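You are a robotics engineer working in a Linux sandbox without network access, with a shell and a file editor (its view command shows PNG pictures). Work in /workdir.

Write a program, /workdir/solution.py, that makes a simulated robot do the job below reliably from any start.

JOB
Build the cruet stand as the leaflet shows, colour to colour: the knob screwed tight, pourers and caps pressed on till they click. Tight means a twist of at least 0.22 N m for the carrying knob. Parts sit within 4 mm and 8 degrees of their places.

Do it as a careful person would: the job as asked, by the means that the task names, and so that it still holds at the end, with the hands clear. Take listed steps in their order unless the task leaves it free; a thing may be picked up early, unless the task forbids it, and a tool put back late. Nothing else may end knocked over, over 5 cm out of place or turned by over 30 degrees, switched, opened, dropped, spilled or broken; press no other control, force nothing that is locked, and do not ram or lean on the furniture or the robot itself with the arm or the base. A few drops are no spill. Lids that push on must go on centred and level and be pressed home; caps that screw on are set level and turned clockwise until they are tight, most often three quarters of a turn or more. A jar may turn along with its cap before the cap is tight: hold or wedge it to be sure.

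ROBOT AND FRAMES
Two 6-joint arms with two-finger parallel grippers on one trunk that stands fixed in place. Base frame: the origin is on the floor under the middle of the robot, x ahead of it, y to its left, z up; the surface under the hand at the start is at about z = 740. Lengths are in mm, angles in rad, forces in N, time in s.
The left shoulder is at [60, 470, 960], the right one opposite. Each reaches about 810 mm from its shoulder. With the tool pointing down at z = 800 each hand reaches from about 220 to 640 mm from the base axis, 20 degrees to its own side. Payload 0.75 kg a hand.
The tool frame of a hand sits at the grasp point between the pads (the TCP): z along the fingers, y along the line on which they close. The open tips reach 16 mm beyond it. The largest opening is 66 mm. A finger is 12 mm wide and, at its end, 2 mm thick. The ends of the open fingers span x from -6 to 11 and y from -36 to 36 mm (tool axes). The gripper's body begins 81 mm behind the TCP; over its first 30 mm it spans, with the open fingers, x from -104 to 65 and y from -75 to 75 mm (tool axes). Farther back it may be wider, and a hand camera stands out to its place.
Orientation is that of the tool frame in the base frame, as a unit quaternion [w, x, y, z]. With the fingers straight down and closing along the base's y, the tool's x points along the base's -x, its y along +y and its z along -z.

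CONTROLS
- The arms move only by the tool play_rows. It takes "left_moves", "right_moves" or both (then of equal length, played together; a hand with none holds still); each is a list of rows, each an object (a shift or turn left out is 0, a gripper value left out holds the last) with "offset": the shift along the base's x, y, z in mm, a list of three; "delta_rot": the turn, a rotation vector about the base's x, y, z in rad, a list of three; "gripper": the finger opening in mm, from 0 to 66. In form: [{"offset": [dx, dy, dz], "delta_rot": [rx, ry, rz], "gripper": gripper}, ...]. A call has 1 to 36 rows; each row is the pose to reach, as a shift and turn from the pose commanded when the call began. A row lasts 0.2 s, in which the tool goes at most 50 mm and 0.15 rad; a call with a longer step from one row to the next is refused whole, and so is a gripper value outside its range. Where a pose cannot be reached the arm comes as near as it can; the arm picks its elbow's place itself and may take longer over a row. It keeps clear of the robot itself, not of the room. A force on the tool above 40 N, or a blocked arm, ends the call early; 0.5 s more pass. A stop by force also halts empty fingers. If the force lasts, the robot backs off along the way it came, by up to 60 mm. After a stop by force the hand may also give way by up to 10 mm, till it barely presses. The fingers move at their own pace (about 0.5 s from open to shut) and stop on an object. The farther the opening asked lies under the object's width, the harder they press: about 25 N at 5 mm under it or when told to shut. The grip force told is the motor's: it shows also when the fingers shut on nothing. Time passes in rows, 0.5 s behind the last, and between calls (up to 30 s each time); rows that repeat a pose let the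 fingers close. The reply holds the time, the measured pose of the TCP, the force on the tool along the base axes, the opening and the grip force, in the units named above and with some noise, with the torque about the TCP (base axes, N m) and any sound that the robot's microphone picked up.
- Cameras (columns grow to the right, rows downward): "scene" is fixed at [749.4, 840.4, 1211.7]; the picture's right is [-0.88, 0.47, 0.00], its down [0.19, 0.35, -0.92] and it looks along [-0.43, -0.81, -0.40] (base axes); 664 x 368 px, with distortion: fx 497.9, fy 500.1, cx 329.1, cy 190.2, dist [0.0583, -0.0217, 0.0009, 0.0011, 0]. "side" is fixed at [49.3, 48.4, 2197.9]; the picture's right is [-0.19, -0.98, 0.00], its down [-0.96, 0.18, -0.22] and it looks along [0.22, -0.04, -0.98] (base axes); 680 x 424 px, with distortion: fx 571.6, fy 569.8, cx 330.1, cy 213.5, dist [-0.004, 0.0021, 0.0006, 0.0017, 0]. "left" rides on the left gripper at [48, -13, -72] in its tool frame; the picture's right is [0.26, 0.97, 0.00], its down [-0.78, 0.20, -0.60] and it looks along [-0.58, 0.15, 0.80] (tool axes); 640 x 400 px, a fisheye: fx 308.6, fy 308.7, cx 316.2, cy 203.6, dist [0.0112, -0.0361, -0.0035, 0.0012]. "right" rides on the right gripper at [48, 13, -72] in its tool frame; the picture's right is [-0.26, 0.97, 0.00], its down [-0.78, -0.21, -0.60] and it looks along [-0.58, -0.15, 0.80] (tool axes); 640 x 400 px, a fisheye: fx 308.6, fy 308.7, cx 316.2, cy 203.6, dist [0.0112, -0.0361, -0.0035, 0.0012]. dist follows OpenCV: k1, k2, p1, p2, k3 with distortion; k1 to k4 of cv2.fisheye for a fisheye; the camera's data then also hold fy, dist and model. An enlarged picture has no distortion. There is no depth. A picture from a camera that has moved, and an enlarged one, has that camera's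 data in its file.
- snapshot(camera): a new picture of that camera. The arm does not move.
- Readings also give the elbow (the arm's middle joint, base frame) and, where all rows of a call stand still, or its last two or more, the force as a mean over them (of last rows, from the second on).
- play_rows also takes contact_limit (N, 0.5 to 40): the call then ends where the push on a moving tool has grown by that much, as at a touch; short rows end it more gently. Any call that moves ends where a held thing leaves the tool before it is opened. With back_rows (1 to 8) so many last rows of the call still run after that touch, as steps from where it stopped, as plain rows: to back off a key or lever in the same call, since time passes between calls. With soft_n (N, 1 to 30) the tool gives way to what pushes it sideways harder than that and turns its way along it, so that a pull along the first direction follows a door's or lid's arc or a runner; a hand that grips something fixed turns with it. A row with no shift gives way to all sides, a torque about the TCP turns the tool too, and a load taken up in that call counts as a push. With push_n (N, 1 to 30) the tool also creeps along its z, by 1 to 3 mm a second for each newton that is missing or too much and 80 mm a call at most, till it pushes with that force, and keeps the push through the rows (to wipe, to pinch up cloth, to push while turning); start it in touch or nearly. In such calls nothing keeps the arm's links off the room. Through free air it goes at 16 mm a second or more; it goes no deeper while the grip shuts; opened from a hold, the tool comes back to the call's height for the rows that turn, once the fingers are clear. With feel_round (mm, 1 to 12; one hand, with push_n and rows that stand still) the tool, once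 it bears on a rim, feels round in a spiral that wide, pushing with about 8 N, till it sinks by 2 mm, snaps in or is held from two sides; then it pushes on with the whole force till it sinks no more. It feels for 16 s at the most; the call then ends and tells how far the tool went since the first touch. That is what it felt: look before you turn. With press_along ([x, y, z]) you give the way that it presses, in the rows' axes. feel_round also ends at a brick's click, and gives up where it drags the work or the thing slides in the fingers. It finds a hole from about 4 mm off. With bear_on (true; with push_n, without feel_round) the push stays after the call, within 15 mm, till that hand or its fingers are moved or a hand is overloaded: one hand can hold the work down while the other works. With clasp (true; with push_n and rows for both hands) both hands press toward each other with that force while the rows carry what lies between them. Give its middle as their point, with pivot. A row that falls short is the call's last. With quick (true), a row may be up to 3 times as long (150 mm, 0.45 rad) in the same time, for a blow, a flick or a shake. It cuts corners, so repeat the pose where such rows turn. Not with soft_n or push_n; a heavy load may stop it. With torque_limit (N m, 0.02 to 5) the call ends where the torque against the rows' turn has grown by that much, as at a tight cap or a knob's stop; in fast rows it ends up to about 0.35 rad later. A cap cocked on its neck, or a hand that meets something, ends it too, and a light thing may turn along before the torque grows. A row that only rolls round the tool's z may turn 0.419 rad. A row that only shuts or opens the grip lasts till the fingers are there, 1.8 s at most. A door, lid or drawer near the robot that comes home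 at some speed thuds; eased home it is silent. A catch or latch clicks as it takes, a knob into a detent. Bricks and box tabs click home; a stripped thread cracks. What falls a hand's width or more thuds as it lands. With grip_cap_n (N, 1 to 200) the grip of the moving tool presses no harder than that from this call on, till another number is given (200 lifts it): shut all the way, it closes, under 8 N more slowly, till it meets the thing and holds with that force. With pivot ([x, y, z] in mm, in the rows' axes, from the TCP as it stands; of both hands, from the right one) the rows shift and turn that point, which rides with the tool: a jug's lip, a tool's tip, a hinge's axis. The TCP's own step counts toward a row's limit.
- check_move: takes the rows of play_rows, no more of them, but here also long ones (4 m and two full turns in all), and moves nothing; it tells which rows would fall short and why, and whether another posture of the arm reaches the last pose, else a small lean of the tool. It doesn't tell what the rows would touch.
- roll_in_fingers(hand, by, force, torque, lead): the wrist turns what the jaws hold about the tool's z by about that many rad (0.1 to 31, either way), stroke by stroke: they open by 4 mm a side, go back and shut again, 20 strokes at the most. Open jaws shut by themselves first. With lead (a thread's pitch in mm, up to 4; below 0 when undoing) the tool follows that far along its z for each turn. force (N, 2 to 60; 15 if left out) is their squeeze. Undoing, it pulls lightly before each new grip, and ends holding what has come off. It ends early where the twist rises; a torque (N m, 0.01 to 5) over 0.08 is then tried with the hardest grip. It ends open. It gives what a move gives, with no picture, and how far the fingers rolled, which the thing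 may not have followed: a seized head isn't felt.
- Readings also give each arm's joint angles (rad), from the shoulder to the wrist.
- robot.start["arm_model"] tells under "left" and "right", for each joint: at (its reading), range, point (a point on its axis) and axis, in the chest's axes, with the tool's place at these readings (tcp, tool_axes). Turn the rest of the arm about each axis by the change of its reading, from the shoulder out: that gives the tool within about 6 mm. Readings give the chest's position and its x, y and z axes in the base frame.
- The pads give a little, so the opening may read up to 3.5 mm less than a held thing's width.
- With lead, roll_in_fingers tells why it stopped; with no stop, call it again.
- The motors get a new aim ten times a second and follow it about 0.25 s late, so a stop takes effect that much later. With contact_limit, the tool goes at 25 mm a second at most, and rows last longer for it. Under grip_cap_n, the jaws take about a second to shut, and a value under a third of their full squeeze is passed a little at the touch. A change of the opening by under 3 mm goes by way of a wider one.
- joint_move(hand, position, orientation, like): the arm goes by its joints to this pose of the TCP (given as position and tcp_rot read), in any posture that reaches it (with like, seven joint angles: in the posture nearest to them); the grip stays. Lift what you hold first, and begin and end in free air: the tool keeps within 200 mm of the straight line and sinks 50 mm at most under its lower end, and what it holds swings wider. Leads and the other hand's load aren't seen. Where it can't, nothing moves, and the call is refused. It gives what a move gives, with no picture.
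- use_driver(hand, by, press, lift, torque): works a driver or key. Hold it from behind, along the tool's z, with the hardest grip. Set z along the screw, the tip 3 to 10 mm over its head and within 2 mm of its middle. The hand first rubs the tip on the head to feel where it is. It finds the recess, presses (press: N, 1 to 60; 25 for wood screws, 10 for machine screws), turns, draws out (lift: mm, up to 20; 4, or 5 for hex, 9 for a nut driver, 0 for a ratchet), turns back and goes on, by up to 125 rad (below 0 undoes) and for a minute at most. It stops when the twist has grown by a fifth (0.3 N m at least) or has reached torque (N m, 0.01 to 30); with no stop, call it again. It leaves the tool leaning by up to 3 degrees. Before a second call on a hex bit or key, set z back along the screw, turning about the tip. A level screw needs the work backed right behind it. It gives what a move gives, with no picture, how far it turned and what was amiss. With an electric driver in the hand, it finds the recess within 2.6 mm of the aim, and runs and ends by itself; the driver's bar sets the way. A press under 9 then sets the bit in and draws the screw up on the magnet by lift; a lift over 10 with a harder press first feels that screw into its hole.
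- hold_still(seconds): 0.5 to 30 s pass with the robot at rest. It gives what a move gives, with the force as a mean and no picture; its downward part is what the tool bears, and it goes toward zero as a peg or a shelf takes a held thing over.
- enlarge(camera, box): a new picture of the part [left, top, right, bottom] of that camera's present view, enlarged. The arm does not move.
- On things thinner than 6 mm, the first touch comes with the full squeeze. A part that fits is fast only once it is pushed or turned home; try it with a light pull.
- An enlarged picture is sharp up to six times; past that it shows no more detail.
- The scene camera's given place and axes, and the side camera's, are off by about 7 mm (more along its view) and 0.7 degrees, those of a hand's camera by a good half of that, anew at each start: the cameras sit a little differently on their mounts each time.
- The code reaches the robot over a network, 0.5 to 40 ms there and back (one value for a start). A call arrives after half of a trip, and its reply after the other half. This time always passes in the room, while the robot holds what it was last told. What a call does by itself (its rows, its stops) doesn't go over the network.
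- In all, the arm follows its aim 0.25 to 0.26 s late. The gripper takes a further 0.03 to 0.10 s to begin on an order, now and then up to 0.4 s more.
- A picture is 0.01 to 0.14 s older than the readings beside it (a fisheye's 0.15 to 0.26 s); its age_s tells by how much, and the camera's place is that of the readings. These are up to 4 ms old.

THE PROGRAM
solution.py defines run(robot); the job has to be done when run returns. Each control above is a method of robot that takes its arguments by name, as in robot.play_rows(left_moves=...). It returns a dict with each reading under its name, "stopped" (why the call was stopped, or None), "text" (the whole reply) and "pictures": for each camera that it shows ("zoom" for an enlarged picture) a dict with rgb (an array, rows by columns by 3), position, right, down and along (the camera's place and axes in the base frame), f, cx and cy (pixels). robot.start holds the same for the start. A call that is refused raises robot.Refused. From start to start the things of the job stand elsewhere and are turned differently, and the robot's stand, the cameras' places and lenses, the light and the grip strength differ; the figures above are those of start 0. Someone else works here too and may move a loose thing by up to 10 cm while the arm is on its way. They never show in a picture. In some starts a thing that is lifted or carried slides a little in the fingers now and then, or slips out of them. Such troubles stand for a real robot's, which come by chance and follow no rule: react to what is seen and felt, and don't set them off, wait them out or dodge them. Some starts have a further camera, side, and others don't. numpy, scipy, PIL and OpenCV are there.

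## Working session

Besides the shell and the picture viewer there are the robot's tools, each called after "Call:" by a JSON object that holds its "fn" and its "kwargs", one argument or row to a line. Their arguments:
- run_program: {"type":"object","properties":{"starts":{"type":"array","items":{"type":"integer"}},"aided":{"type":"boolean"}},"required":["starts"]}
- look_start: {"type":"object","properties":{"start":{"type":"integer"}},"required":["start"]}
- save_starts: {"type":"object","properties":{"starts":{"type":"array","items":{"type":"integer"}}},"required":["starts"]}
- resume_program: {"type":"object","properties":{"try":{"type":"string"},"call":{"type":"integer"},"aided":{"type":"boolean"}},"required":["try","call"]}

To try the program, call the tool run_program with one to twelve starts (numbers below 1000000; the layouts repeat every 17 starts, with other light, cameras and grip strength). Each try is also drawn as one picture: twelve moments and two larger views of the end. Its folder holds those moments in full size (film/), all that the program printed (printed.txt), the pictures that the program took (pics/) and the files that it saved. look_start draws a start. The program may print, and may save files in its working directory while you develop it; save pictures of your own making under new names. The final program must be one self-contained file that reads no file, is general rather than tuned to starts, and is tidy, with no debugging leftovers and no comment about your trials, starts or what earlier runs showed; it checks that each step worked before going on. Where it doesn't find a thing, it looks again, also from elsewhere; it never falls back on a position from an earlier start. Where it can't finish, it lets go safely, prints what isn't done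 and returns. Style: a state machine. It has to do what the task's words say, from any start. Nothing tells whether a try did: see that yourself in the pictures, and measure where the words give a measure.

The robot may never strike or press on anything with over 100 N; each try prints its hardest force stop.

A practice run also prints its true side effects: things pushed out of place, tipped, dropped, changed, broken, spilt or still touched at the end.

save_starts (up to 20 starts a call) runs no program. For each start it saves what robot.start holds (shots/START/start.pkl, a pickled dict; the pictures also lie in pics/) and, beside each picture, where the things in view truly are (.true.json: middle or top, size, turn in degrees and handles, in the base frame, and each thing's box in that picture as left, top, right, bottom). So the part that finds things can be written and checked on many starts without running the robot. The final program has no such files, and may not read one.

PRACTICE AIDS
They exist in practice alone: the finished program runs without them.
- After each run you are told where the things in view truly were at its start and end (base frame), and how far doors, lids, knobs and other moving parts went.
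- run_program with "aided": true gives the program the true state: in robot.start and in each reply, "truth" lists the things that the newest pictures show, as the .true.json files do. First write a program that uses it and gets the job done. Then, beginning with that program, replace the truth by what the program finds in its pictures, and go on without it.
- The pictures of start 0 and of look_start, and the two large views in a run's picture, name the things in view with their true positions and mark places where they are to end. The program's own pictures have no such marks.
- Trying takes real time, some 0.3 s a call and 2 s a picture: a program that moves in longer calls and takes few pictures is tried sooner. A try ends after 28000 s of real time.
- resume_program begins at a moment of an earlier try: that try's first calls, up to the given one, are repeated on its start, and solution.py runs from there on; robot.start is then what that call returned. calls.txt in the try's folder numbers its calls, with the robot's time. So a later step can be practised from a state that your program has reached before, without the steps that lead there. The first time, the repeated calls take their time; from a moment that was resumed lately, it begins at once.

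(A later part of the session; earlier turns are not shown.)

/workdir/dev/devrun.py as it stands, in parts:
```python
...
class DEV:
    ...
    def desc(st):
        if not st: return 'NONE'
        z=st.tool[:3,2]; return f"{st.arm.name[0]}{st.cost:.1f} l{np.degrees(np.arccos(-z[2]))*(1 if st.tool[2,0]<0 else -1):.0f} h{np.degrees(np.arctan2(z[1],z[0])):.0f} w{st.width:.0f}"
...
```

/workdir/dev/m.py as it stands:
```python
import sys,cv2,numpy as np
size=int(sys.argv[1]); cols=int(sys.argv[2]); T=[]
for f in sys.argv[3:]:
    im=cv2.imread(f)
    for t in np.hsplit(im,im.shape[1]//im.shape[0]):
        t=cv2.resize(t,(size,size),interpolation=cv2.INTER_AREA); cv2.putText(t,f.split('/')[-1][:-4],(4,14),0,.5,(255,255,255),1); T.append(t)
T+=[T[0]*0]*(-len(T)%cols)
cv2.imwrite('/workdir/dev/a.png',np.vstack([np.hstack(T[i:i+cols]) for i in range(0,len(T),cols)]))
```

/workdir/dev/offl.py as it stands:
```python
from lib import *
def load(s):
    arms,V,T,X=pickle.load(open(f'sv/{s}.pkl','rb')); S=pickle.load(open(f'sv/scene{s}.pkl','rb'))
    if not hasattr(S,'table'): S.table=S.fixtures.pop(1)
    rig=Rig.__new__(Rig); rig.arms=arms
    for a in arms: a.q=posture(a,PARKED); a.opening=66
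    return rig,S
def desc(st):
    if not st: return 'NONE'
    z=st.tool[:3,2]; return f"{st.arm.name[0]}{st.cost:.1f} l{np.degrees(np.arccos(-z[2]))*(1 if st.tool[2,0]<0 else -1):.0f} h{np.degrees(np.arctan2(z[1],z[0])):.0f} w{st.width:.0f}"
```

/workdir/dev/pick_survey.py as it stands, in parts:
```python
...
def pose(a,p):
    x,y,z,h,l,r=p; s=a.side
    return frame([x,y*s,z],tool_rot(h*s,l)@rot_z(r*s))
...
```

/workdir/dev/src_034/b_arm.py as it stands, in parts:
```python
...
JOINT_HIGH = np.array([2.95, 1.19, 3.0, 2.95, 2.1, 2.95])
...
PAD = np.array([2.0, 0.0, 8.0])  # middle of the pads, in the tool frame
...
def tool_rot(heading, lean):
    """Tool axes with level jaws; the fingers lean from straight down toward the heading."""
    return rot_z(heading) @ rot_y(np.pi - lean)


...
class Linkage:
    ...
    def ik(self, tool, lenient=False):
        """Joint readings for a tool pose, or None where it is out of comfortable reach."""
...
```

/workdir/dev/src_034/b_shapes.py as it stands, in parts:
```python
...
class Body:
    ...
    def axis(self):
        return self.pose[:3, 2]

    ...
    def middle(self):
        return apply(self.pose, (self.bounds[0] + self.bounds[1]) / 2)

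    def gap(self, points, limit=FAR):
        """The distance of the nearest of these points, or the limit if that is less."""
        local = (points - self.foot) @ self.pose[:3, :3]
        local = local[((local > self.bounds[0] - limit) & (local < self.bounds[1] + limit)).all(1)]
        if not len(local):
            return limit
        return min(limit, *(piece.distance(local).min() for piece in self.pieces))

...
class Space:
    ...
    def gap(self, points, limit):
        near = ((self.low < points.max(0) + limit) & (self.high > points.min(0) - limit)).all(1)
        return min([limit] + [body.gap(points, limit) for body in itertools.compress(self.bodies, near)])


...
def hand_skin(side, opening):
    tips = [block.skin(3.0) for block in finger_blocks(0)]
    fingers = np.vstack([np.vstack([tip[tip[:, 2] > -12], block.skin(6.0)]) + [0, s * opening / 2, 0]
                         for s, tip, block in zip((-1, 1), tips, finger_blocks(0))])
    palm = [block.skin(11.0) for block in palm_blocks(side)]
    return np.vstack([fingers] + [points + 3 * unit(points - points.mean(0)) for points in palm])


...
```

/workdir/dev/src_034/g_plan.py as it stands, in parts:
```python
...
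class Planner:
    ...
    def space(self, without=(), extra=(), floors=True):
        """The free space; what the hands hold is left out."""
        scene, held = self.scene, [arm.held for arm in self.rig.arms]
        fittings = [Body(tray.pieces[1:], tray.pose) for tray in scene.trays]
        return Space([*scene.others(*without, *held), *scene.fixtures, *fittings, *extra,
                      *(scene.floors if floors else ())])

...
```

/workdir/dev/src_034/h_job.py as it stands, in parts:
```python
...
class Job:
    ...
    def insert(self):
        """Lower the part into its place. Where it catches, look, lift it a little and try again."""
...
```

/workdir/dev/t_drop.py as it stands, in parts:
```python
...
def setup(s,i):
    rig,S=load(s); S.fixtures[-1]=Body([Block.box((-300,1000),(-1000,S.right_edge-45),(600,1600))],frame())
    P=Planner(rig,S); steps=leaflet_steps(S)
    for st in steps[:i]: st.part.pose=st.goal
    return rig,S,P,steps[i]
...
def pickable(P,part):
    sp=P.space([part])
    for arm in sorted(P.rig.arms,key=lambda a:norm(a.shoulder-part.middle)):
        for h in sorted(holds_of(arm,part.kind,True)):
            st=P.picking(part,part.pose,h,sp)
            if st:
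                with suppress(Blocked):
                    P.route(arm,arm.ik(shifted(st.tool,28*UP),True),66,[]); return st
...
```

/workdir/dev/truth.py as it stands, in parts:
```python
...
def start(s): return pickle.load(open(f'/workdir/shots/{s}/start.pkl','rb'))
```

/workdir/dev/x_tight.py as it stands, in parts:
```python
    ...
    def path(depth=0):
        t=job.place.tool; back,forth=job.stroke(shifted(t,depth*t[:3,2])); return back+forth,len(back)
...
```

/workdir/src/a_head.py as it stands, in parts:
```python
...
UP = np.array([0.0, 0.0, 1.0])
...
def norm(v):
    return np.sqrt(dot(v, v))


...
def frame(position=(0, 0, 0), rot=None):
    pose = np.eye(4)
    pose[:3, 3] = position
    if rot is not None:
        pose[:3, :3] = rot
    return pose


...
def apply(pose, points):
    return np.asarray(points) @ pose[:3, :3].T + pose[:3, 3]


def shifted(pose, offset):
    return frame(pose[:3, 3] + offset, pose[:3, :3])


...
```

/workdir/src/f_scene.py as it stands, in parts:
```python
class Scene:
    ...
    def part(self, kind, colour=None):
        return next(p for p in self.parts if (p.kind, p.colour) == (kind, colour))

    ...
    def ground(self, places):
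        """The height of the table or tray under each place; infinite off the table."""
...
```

View /workdir/dev/a.png

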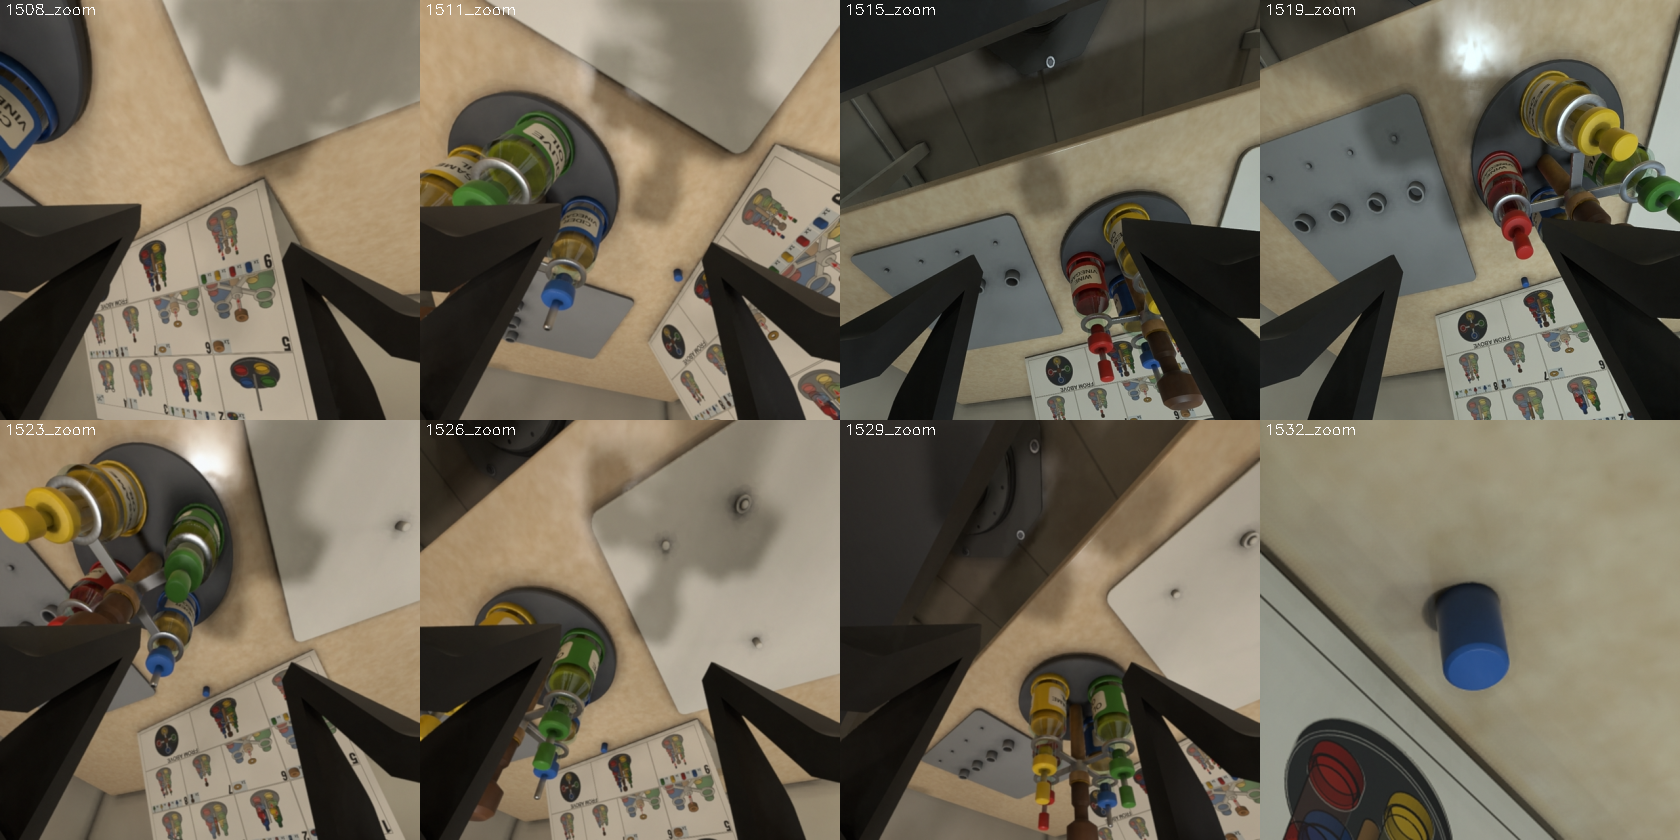

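```bash
cd /workdir/dev; export OMP_NUM_THREADS=1 OPENBLAS_NUM_THREADS=1; grep -n "def find_leaflet" -A40 ../src/e_find.py; sed -n '/^# Sections of a finger/,$p' ../src/b_shapes.py; cat t_drop.py | head -50; ls t_drop*; cat > /tmp/t.py <<'E'
import sys; sys.path.insert(0,'/workdir/dev')
from offl import *
rig,S=load(183)
for p in S.parts:
    if p.kind in('cap','stand'): print(p,p.middle.round(),p.axis.round(1))
print(S.leaflet.pose.round(2))
import json
for n in (1532,):
    j=json.load(open(f'../runs/034_start336/pics/{n}_zoom.json')); print(j)
E
python /tmp/t.py
```

```text
219:def find_leaflet(views, points):
220-    """The leaflet's easel, from the points that were matched on its face and from its outline."""
221-    points = points[(points[:, 0] > 550) & (points[:, 0] < 950) & (abs(points[:, 2] - 890) < 135)]
222-    best = []
223-    for yaw in np.arange(-0.7, 0.7, 0.01):
224-        local = (points - TABLE_Z * UP) @ rot_z(yaw)
225-        foot = local[:, 0] - local[:, 2] * np.tan(np.radians(30))
226-        near = abs(foot - foot[:, None]) < 3
227-        members = near[near.sum(1).argmax()]
228-        if members.sum() > len(best):
229-            best = local[members]
230-            middle = np.percentile(best[:, 1], [2, 98]).mean()
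231-            pose = frame(rot_z(yaw) @ [foot[members].mean(), middle, TABLE_Z], rot_z(yaw))
232-    face = [Block([(z * np.tan(np.radians(30)) + x, y, z) for x in (-0.5, 0) for y in (-210, 210) for z in (6, 264)])]
233-    views = best_views(views, Body(face, pose), [], 5)
234-    boards = [Body(face, pose @ frame([0, y, 0])) for y in range(-72, 73, 12)]
235-    for board in boards:
236-        fit({board: np.array([3, 10, 1, 0.002, 0.002, 0.05])}, views, [], 9, 0.3)
237-    easel = [(x, y, z) for x, z in ((-2, 0), (153, 268), (190, 0)) for y in (-212, 212)]
238-    return Body([Block(easel)], max(boards, key=lambda board: board.match).pose)
239-
240-
# Sections of a finger: z, least and most x, and its two faces measured from the pad.
FINGER = [(15.5, -2.5, 9, 0, 2), (0, -7, 12, 1, 9), (-30, -19.5, 19.5, 3, 23),
          (-52, -27, 28.5, 4.5, 27.5), (-75, -23, 23, 5, 31)]
FOREARM_SKIN = np.vstack([ring(32, z, 10) for z in range(50, 301, 25)])
FOREARM_BLOCK = Block(np.vstack([ring(42, z, 8) for z in (0, 330)]))


@lru_cache(maxsize=None)
def finger_blocks(opening):
    return [Block([(x, side * (opening / 2 + y), z) for z, *row in FINGER
                   for x in row[:2] for y in row[2:]]) for side in (-1, 1)]


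@lru_cache(maxsize=None)
def palm_blocks(side):
    """The rail, the motor, the bracket, the wrist and, last, the camera."""
    bracket = [(-104, -96), (-116, -119), (-75, -139), (-38, -136), (-38, -120)]
    return [Block.box((-30, 26), (-77, 77), (-100, -73)),
            Block.box((-42, 20), (-28, 28), (-137, -85)),
            Block([(x, y, z) for x, z in bracket for y in (-28, 28)]),
            Block(np.vstack([ring(42, -137, 8), ring(42, -228, 8)])),
            Block.box((26, 65), (-25 * side, -2 * side), (-93, -69))]


@lru_cache(maxsize=None)
def hand_skin(side, opening):
    tips = [block.skin(3.0) for block in finger_blocks(0)]
    fingers = np.vstack([np.vstack([tip[tip[:, 2] > -12], block.skin(6.0)]) + [0, s * opening / 2, 0]
                         for s, tip, block in zip((-1, 1), tips, finger_blocks(0))])
    palm = [block.skin(11.0) for block in palm_blocks(side)]
    return np.vstack([fingers] + [points + 3 * unit(points - points.mean(0)) for points in palm])


def hand_body(arm, tool, opening):
    """The hand as something that blocks a view."""
    return Body(finger_blocks(round(opening)) + palm_blocks(arm.side)[:-1], tool)


from offl import *
def setup(s,i):
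    rig,S=load(s); S.fixtures[-1]=Body([Block.box((-300,1000),(-1000,S.right_edge-45),(600,1600))],frame())
    P=Planner(rig,S); steps=leaflet_steps(S)
    for st in steps[:i]: st.part.pose=st.goal
    return rig,S,P,steps[i]
def rest(S,part,rot,xy):
    skin=part.skin@rot.T; o=np.r_[xy-skin.mean(0)[:2],0]
    g=S.ground(skin+o); g0=S.ground(np.r_[xy,0][None])[0]
    return frame(o+(g0-skin[:,2].min())*UP,rot) if np.isfinite(g0) else None
def sample(S,P,part,rng):
    sp=P.space([part]); k=part.kind
    for _ in range(50):
        yaw=rng.uniform(0,2*np.pi); tilt={'guard':0,'washer':0,'collar':rng.choice([0,0,np.pi/2]),'pourer':1.22,'knob':1.45}.get(k,np.pi/2)
        rot=rot_z(yaw)@rot_y(tilt); xy=part.middle[:2]+rot[:2,2]*part.height*0.6*(part.axis[2]>.7)+rng.normal(0,15,2)
        pose=rest(S,part,rot,xy)
        if pose is None or sp.gap(apply(pose,part.skin),1)<-0.3: continue
        way=rng.choice([-1,1])*rot[:2,1]
        for d in range(int(rng.exponential(25)) if tilt>1.5 else 0):
            xy=xy+2*way; nxt=rest(S,part,rot,xy)
            if nxt is None and (xy[0]<S.near_edge or xy[1]<S.right_edge): return None
            if nxt is None or sp.gap(apply(frame(np.r_[nxt[:2,3],max(nxt[2,3],pose[2,3])],rot),part.skin),1)<-0.3: break
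            pose=nxt if sp.gap(apply(nxt,part.skin),1)>-0.3 else frame(np.r_[nxt[:2,3],pose[2,3]],rot)
        return pose
def pickable(P,part):
    sp=P.space([part])
    for arm in sorted(P.rig.arms,key=lambda a:norm(a.shoulder-part.middle)):
        for h in sorted(holds_of(arm,part.kind,True)):
            st=P.picking(part,part.pose,h,sp)
            if st:
                with suppress(Blocked):
                    P.route(arm,arm.ik(shifted(st.tool,28*UP),True),66,[]); return st
if __name__=='__main__':
    bad=[]; n=off=0
    for s in range(170+int(sys.argv[1]),187,2):
        for i in range(17):
            rng=np.random.default_rng(s*100+i); rig,S,P,step=setup(s,i); part=step.part; p0=part.pose
            for r in range(3):
                part.pose=p0; pose=sample(S,P,part,rng); n+=1
                if pose is None: off+=1; continue
                part.pose=pose
                if not pickable(P,part):
                    bad.append((s,i,pose)); pts=apply(pose,part.skin)
                    print(s,part,part.middle.round(),part.axis.round(1),[(round(g),b) for g,b in sorted((b.gap(pts,40),getattr(b,'kind','fix')) for b in P.space([part],floors=False).bodies)[:2] if g<40],flush=True)
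    print(n,'off',off,'bad',len(bad)); pickle.dump(bad,open(f'bad{sys.argv[1]}.pkl','wb'))
t_drop.py
t_drop2.py
t_drop3.py
stand [429.  33. 823.] [-0. -0.  1.]
green cap [ 294. -229.  749.] [-0.  0.  1.]
yellow cap [310. -99. 749.] [-0.  0.  1.]
red cap [298.   6. 749.] [0. 0. 1.]
blue cap [596. -83. 749.] [-0.  0.  1.]
[[  0.99  -0.16  -0.   673.12]
 [  0.16   0.99  -0.   -18.17]
 [  0.     0.     1.   740.4 ]
 [  0.     0.     0.     1.  ]]
{'position': [581.9, -247.7, 983.9], 'right': [-0.9062, 0.4101, 0.103], 'down': [0.2847, 0.4119, 0.8657], 'along': [0.3127, 0.8138, -0.49], 'f': 2387.5, 'cx': 298.5, 'cy': 1015.3, 'age_s': 0.203}
```

View /workdir/runs/034_start336/film.png

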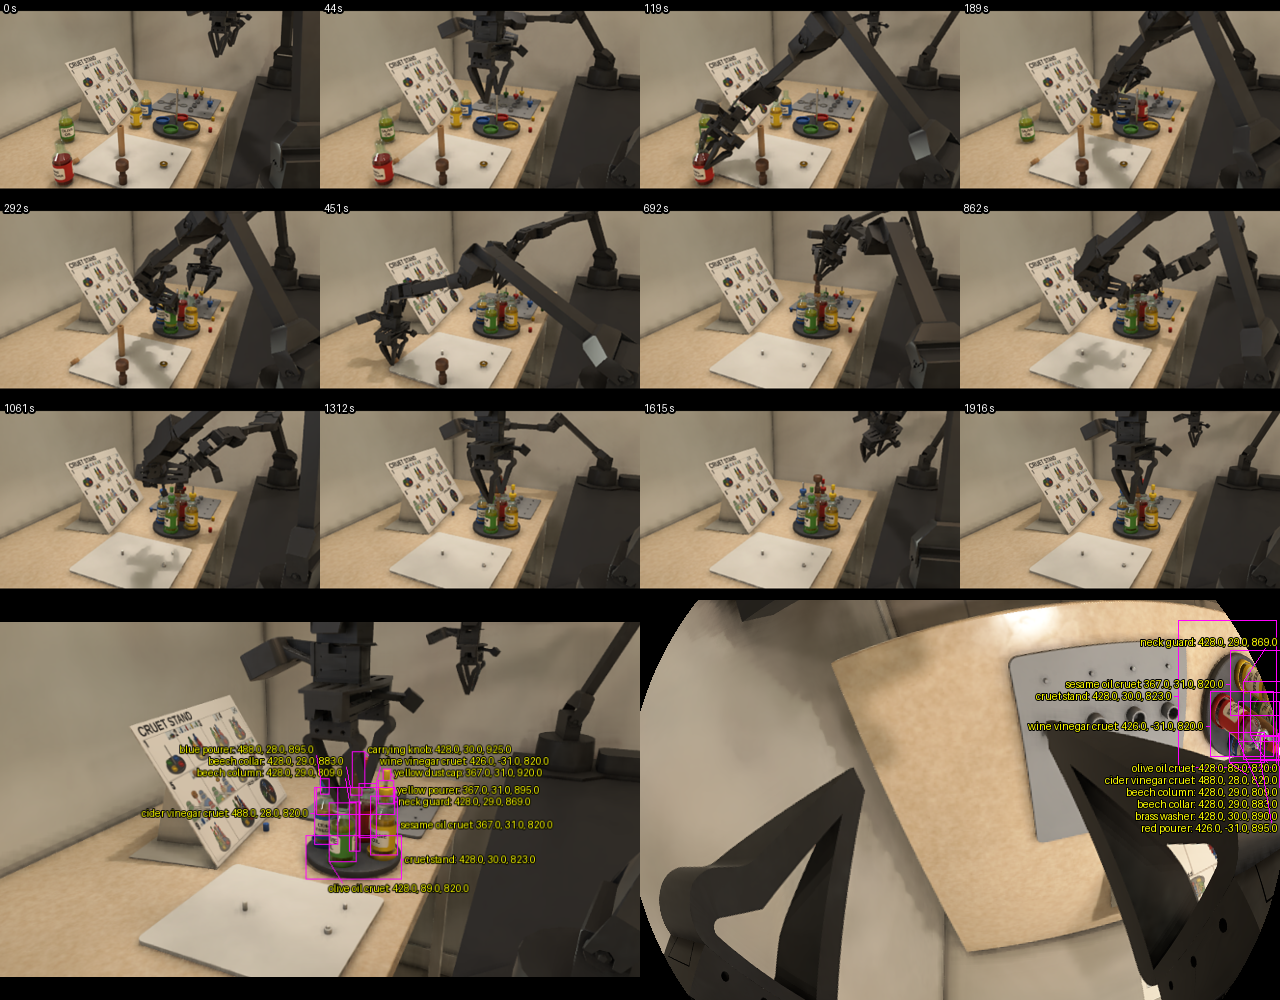

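```bash
cd /workdir/dev; export OMP_NUM_THREADS=1 OPENBLAS_NUM_THREADS=1; cat > t_336.py <<'E'
from t_drop import *
import json
j=json.load(open('../runs/034_start336/pics/1532_zoom.json'))
u,v=(1474-1260)*640/420,(668-420)*640/420
d=np.array(j['along'])+np.array(j['right'])*(u-j['cx'])/j['f']+np.array(j['down'])*(v-j['cy'])/j['f']; p=np.array(j['position']); print('told',p+d*(758-p[2])/d[2])
rig,S,P,step=setup(183,16); part=step.part; print(part,[a.offsets.round(3) for a in rig.arms])
for y in range(-160,21,20):
    row=''
    for x in range(600,700,10):
        part.pose=frame([x,y,740.])
        if S.leaflet.gap(apply(part.pose,part.skin),5)<3: row+='      #      '; continue
        st=pickable(P,part); row+=f'{desc(st)[:12]:13s}'
    print(y,row,flush=True)
E
python t_336.py
```

```text
told [652.88 -25.36 758.  ]
blue cap [array([-0.01, -0.01,  0.01,  0.06, -0.01, -0.04]), array([-0.01, -0.  , -0.  ,  0.02, -0.01, -0.02])]
-160 r4.6 l-15 h- r4.6 l-15 h1 r4.6 l-15 h2 r3.9 l48 h-1 r3.3 l48 h-1 r3.3 l48 h-1 r3.3 l48 h60 r3.3 l48 h60 r3.3 l48 h0        #      
-140 r4.7 l-15 h2 r4.7 l-15 h2 r4.6 l-45 h- r4.0 l48 h-1 r3.3 l48 h-1 r3.3 l48 h60 r3.3 l48 h60 r3.3 l48 h0        #            #      
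-120 NONE         NONE         r4.7 l-45 h- r4.0 l48 h0  r3.3 l48 h0  r3.3 l48 h60 r3.3 l48 h60 r3.4 l48 h50       #            #      
-100 r4.0 l-45 h8 r4.0 l-45 h8 r4.1 l48 h60 r3.5 l48 h50 r3.3 l48 h0  r3.3 l48 h60 r3.4 l48 h10 r3.4 l48 h10       #            #      
-80 r3.3 l48 h70 r3.3 l48 h70 r3.3 l48 h70 r3.3 l48 h60 r3.3 l48 h60 r3.4 l48 h10 r3.4 l48 h50 r3.5 l48 h30       #            #      
-60 r3.3 l48 h70 r3.3 l48 h70 r3.3 l48 h10 r3.4 l48 h60 r3.4 l48 h20 r3.4 l48 h50 r3.5 l48 h30       #            #            #      
-40 r3.3 l48 h70 r3.4 l48 h70 r3.4 l48 h60 r3.4 l48 h20 r3.4 l48 h50 NONE         NONE               #            #            #      
-20 r3.4 l48 h60 r3.4 l48 h60 r3.5 l48 h50 r3.5 l48 h40 NONE         NONE         NONE               #            #            #      
0 r3.4 l48 h60 r3.5 l48 h50 NONE         NONE         NONE         NONE               #            #            #            #      
20 NONE         NONE         NONE         NONE         NONE         NONE               #            #            #            #      
```

```bash
cd /workdir/dev; export OMP_NUM_THREADS=1 OPENBLAS_NUM_THREADS=1; python - <<'E'
import pickle,glob
for f in sorted(glob.glob('../shots/*/start.pkl'))[:3]:
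    s=pickle.load(open(f,'rb')); m=s['arm_model']['right']; js=m['joints'] if 'joints' in m else m
    print([j['range'] for j in js] if isinstance(js,list) else js)
E
cat > t_moved.py <<'E'
from t_drop import *
def moved(S,P,part,rng):
    sp=P.space([part],floors=False); g0=S.ground(part.middle[None])[0]; low=apply(part.pose,part.skin)[:,2].min()
    for _ in range(50):
        a=rng.uniform(0,2*np.pi); d=rng.uniform(40,100)*np.array([np.cos(a),np.sin(a),0])
        pose=shifted(part.pose,d); pts=apply(pose,part.skin); g=S.ground(pts)
        if not np.isfinite(g).all() or g.min()!=g.max(): continue
        pose=shifted(pose,(g[0]-low)*UP)
        if sp.gap(apply(pose,part.skin),10)>=10: return pose
if __name__=='__main__':
    bad=[]; n=0
    for s in range(170+int(sys.argv[1]),187,2):
        for i in range(17):
            rng=np.random.default_rng(s*100+i); rig,S,P,step=setup(s,i); part=step.part; p0=part.pose
            for r in range(4):
                part.pose=p0; pose=moved(S,P,part,rng)
                if pose is None: continue
                n+=1; part.pose=pose
                if not pickable(P,part):
                    bad.append((s,i,pose)); pts=apply(pose,part.skin)
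                    print(s,part,part.middle.round(),part.axis.round(1),'reach',round(min(norm((part.middle-a.shoulder)[:2]) for a in rig.arms)),[(round(g),b) for g,b in sorted((b.gap(pts,40),getattr(b,'kind','fix')) for b in P.space([part],floors=False).bodies)[:2] if g<40],flush=True)
    print(n,'bad',len(bad)); pickle.dump(bad,open(f'badm{sys.argv[1]}.pkl','wb'))
E
(timeout 560 python t_moved.py 0 > /tmp/m0.txt 2>&1 &  timeout 560 python t_moved.py 1 > /tmp/m1.txt 2>&1; wait); cat /tmp/m0.txt /tmp/m1.txt; grep -h "not to be seen" ../runs/0{22,23,24,26,27,28,30,33,34}*/printed.txt | sort | uniq -c
```

```text
{'at': [0.91211, 0.3098, 0.0, 1.22138, -0.00244, 1.63153, 0.90775], 'range': [[-3.05433, 3.05433], [-1.81514, 1.22173], [0.0, 0.0], [0.03491, 3.10669], [-3.05433, 3.05433], [-1.8326, 2.19911], [-3.05433, 3.05433]], 'point': [[60.0, -470.0, -48.1], [60.0, -470.0, 0.0], [60.0, -470.0, 0.0], [150.7, -352.8, 267.6], [273.0, -194.8, 275.5], [334.2, -115.7, 279.4], [333.0, -117.6, 174.7]], 'axis': [[0.0, 0.0, 1.0], [-0.7908, 0.612, 0.0], [0.0, 0.0, 0.0], [-0.7908, 0.612, 0.0], [0.6115, 0.7902, 0.0396], [-0.7908, 0.6121, -0.0024], [-0.011, -0.0182, -0.9998]], 'slides': [False, False, False, False, False, False, False], 'tcp': [332.0, -119.4, 79.7], 'tool_axes': [[-0.9999, -0.0034, 0.0103], [-0.0036, 0.9998, -0.0181], [-0.0102, -0.0182, -0.9998]]}
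{'at': [0.89553, 0.24749, 0.0, 1.48702, 0.00105, 1.42838, 0.88994], 'range': [[-3.05433, 3.05433], [-1.81514, 1.22173], [0.0, 0.0], [0.03491, 3.10669], [-3.05433, 3.05433], [-1.8326, 2.19911], [-3.05433, 3.05433]], 'point': [[60.0, -470.0, -48.0], [60.0, -470.0, 0.0], [60.0, -470.0, 0.0], [142.0, -367.6, 276.3], [265.4, -213.6, 243.7], [327.1, -136.5, 227.4], [325.6, -138.2, 122.6]], 'axis': [[0.0, 0.0, 1.0], [-0.7805, 0.6252, 0.0], [0.0, 0.0, 0.0], [-0.7805, 0.6252, 0.0], [0.6168, 0.7701, -0.163], [-0.7804, 0.6253, 0.001], [-0.0141, -0.016, -0.9998]], 'slides': [False, False, False, False, False, False, False], 'tcp': [324.3, -139.7, 27.7], 'tool_axes': [[-0.9999, -0.0044, 0.0134], [-0.0046, 0.9999, -0.0159], [-0.0133, -0.016, -0.9998]]}
{'at': [0.72867, 0.20612, 0.0, 1.41407, 0.00157, 1.54078, 0.7203], 'range': [[-3.05433, 3.05433], [-1.81514, 1.22173], [0.0, 0.0], [0.03491, 3.10669], [-3.05433, 3.05433], [-1.8326, 2.19911], [-3.05433, 3.05433]], 'point': [[60.0, -470.0, -48.1], [60.0, -470.0, 0.0], [60.0, -470.0, 0.0], [149.3, -390.3, 281.5], [298.3, -257.3, 271.6], [372.9, -190.8, 266.7], [371.2, -192.0, 161.9]], 'axis': [[0.0, 0.0, 1.0], [-0.6658, 0.7461, 0.0], [0.0, 0.0, 0.0], [-0.6658, 0.7461, 0.0], [0.7452, 0.665, -0.0494], [-0.6658, 0.7462, 0.0015], [-0.0154, -0.0117, -0.9998]], 'slides': [False, False, False, False, False, False, False], 'tcp': [369.9, -193.2, 66.9], 'tool_axes': [[-0.9999, -0.0073, 0.0147], [-0.0074, 0.9999, -0.0116], [-0.0146, -0.0117, -0.9998]]}
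170 red cap [543.  -8. 749.] [-0. -0.  1.] reach 669 [(12, 'stand'), (29, 'cruet')]
180 green cap [678. -74. 749.] [-0.  0.  1.] reach 734 [(30, 'fix')]
599 bad 2
533 bad 0
      3 Setback: the blue cap is not to be seen
      2 Setback: the collar is not to be seen
      1 Setback: the column is not to be seen
      3 Setback: the green cap is not to be seen
      1 Setback: the green cruet is not to be seen
      6 Setback: the guard is not to be seen
      1 Setback: the knob is not to be seen
      3 Setback: the red cap is not to be seen
      1 Setback: the stand is not to be seen
```

```bash
cd /workdir/dev; export OMP_NUM_THREADS=1 OPENBLAS_NUM_THREADS=1; cat > /tmp/t.py <<'E'
import sys; sys.path.insert(0,'/workdir/dev')
from t_drop import *
rig,S,P,step=setup(183,16); arm=rig.arms[1].told
for hi in (1.19,1.21):
  JOINT_HIGH[1]=hi
  for h,tip in ((11.5,0),(15,0),(15,5)):
    row=[]
    for lean in (42,48,51,54,57,60,63):
        rot=tool_rot(0.6,np.radians(lean)); best=0
        for r in range(690,790):
            tool=frame(np.r_[60+r*np.cos(.6),-470+r*np.sin(.6),740+h]-rot@(PAD+[0,0,tip]),rot)
            if arm.ik(tool) is not None: best=r
        row.append(f'{lean}:{best}({apply(tool,hand_skin(-1,25))[:,2].min()-740:.0f})')
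    print(hi,h,tip,*row)
E
python /tmp/t.py
```

```text
1.19 11.5 0 42:717(1) 48:726(1) 51:0(1) 54:0(1) 57:0(-2) 60:0(-7) 63:0(-12)
1.19 15 0 42:719(5) 48:728(5) 51:0(5) 54:0(5) 57:0(1) 60:0(-4) 63:0(-9)
1.19 15 5 42:723(8) 48:733(8) 51:0(8) 54:0(8) 57:0(4) 60:0(-1) 63:0(-7)
1.21 11.5 0 42:721(1) 48:730(1) 51:0(1) 54:0(1) 57:0(-2) 60:0(-7) 63:0(-12)
1.21 15 0 42:722(5) 48:731(5) 51:735(5) 54:0(5) 57:0(1) 60:0(-4) 63:0(-9)
1.21 15 5 42:726(8) 48:737(8) 51:740(8) 54:0(8) 57:0(4) 60:0(-1) 63:0(-7)
```

```bash
cd /workdir; F=""; for s in 329 330 331 332 333 334 335 337 338 339 340; do for k in 1 2; do F="$F runs/034_start$s/pics/$(ls runs/034_start$s/pics | grep 'zoom.png' | sort -n | tail -$k | head -1)"; done; done; python dev/m.py 300 6 $F
```

```text
(no output)
```

View /workdir/dev/a.png

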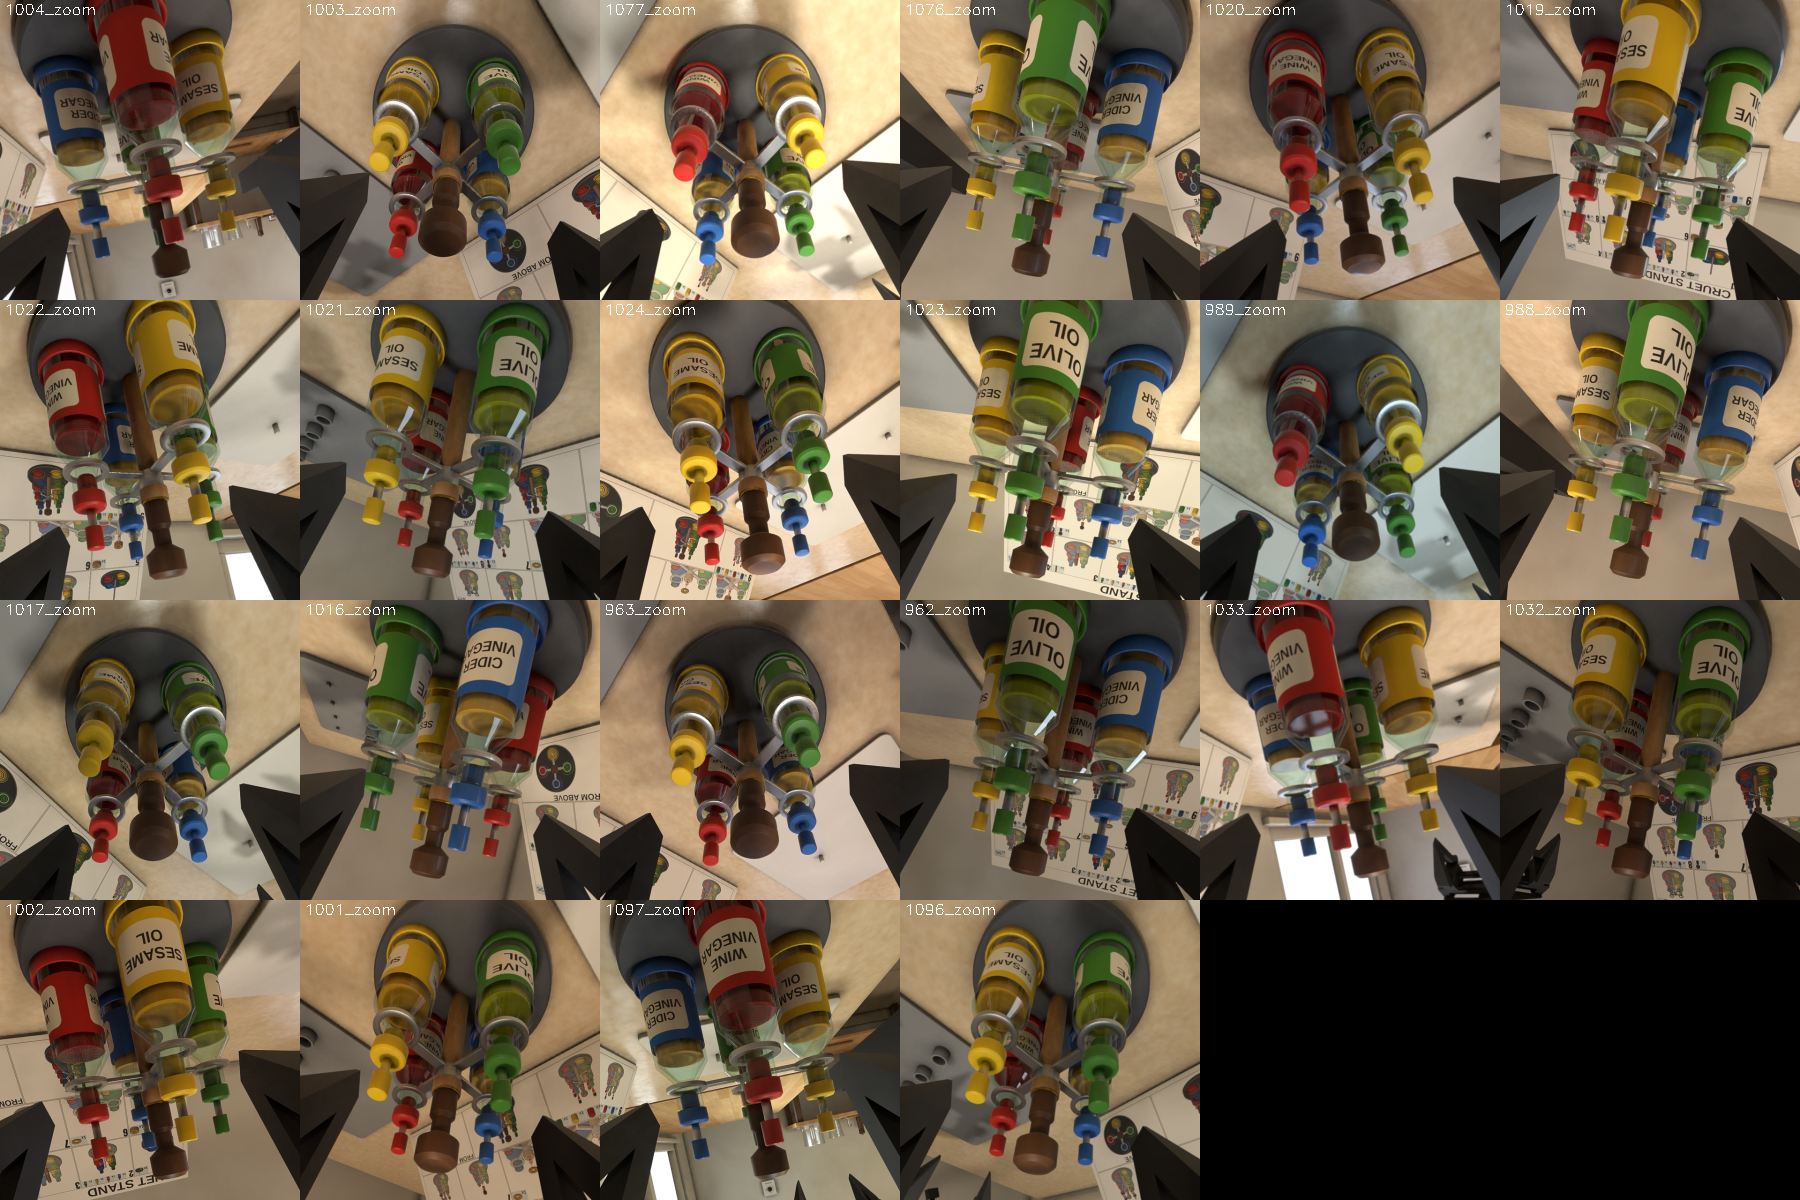

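```bash
cd /workdir; python - <<'E' > /tmp/f.txt
import json,glob
for s in (330,340):
    fs=sorted(glob.glob(f'runs/034_start{s}/pics/*_zoom.json'),key=lambda p:int(p.split('/')[-1].split('_')[0]))
    f=[json.load(open(p))['f'] for p in fs]
    i=next(k for k in range(30,len(fs)) if abs(f[k]-f[0])<0.5 and abs(f[k+1]-f[0])<0.5)
    print(*[fs[k].replace('.json','.png') for k in (i-2,i-1,i+28,i+29)])
E
python dev/m.py 340 4 $(cat /tmp/f.txt); cmp solution.py dev/built_034.py && cmp solution.py runs/034_start340/solution.py && echo "final = tested file"
```

```text
final = tested file
```

View /workdir/dev/a.png

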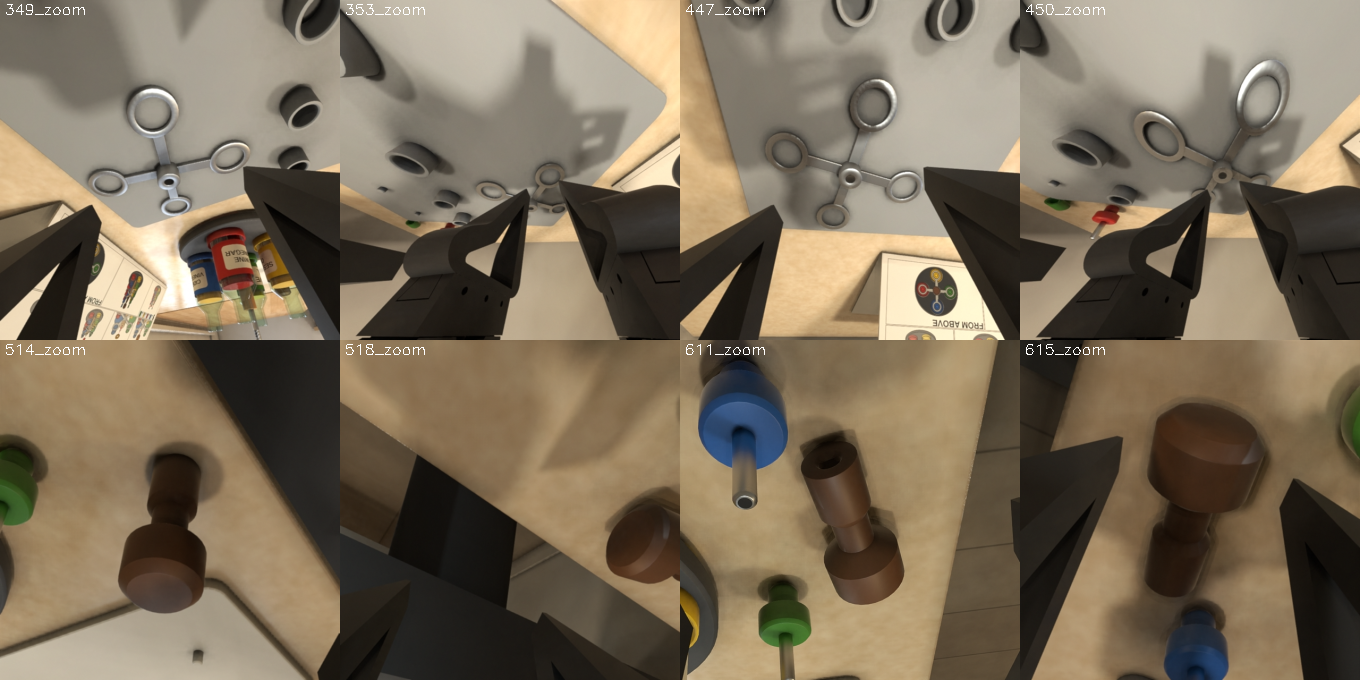

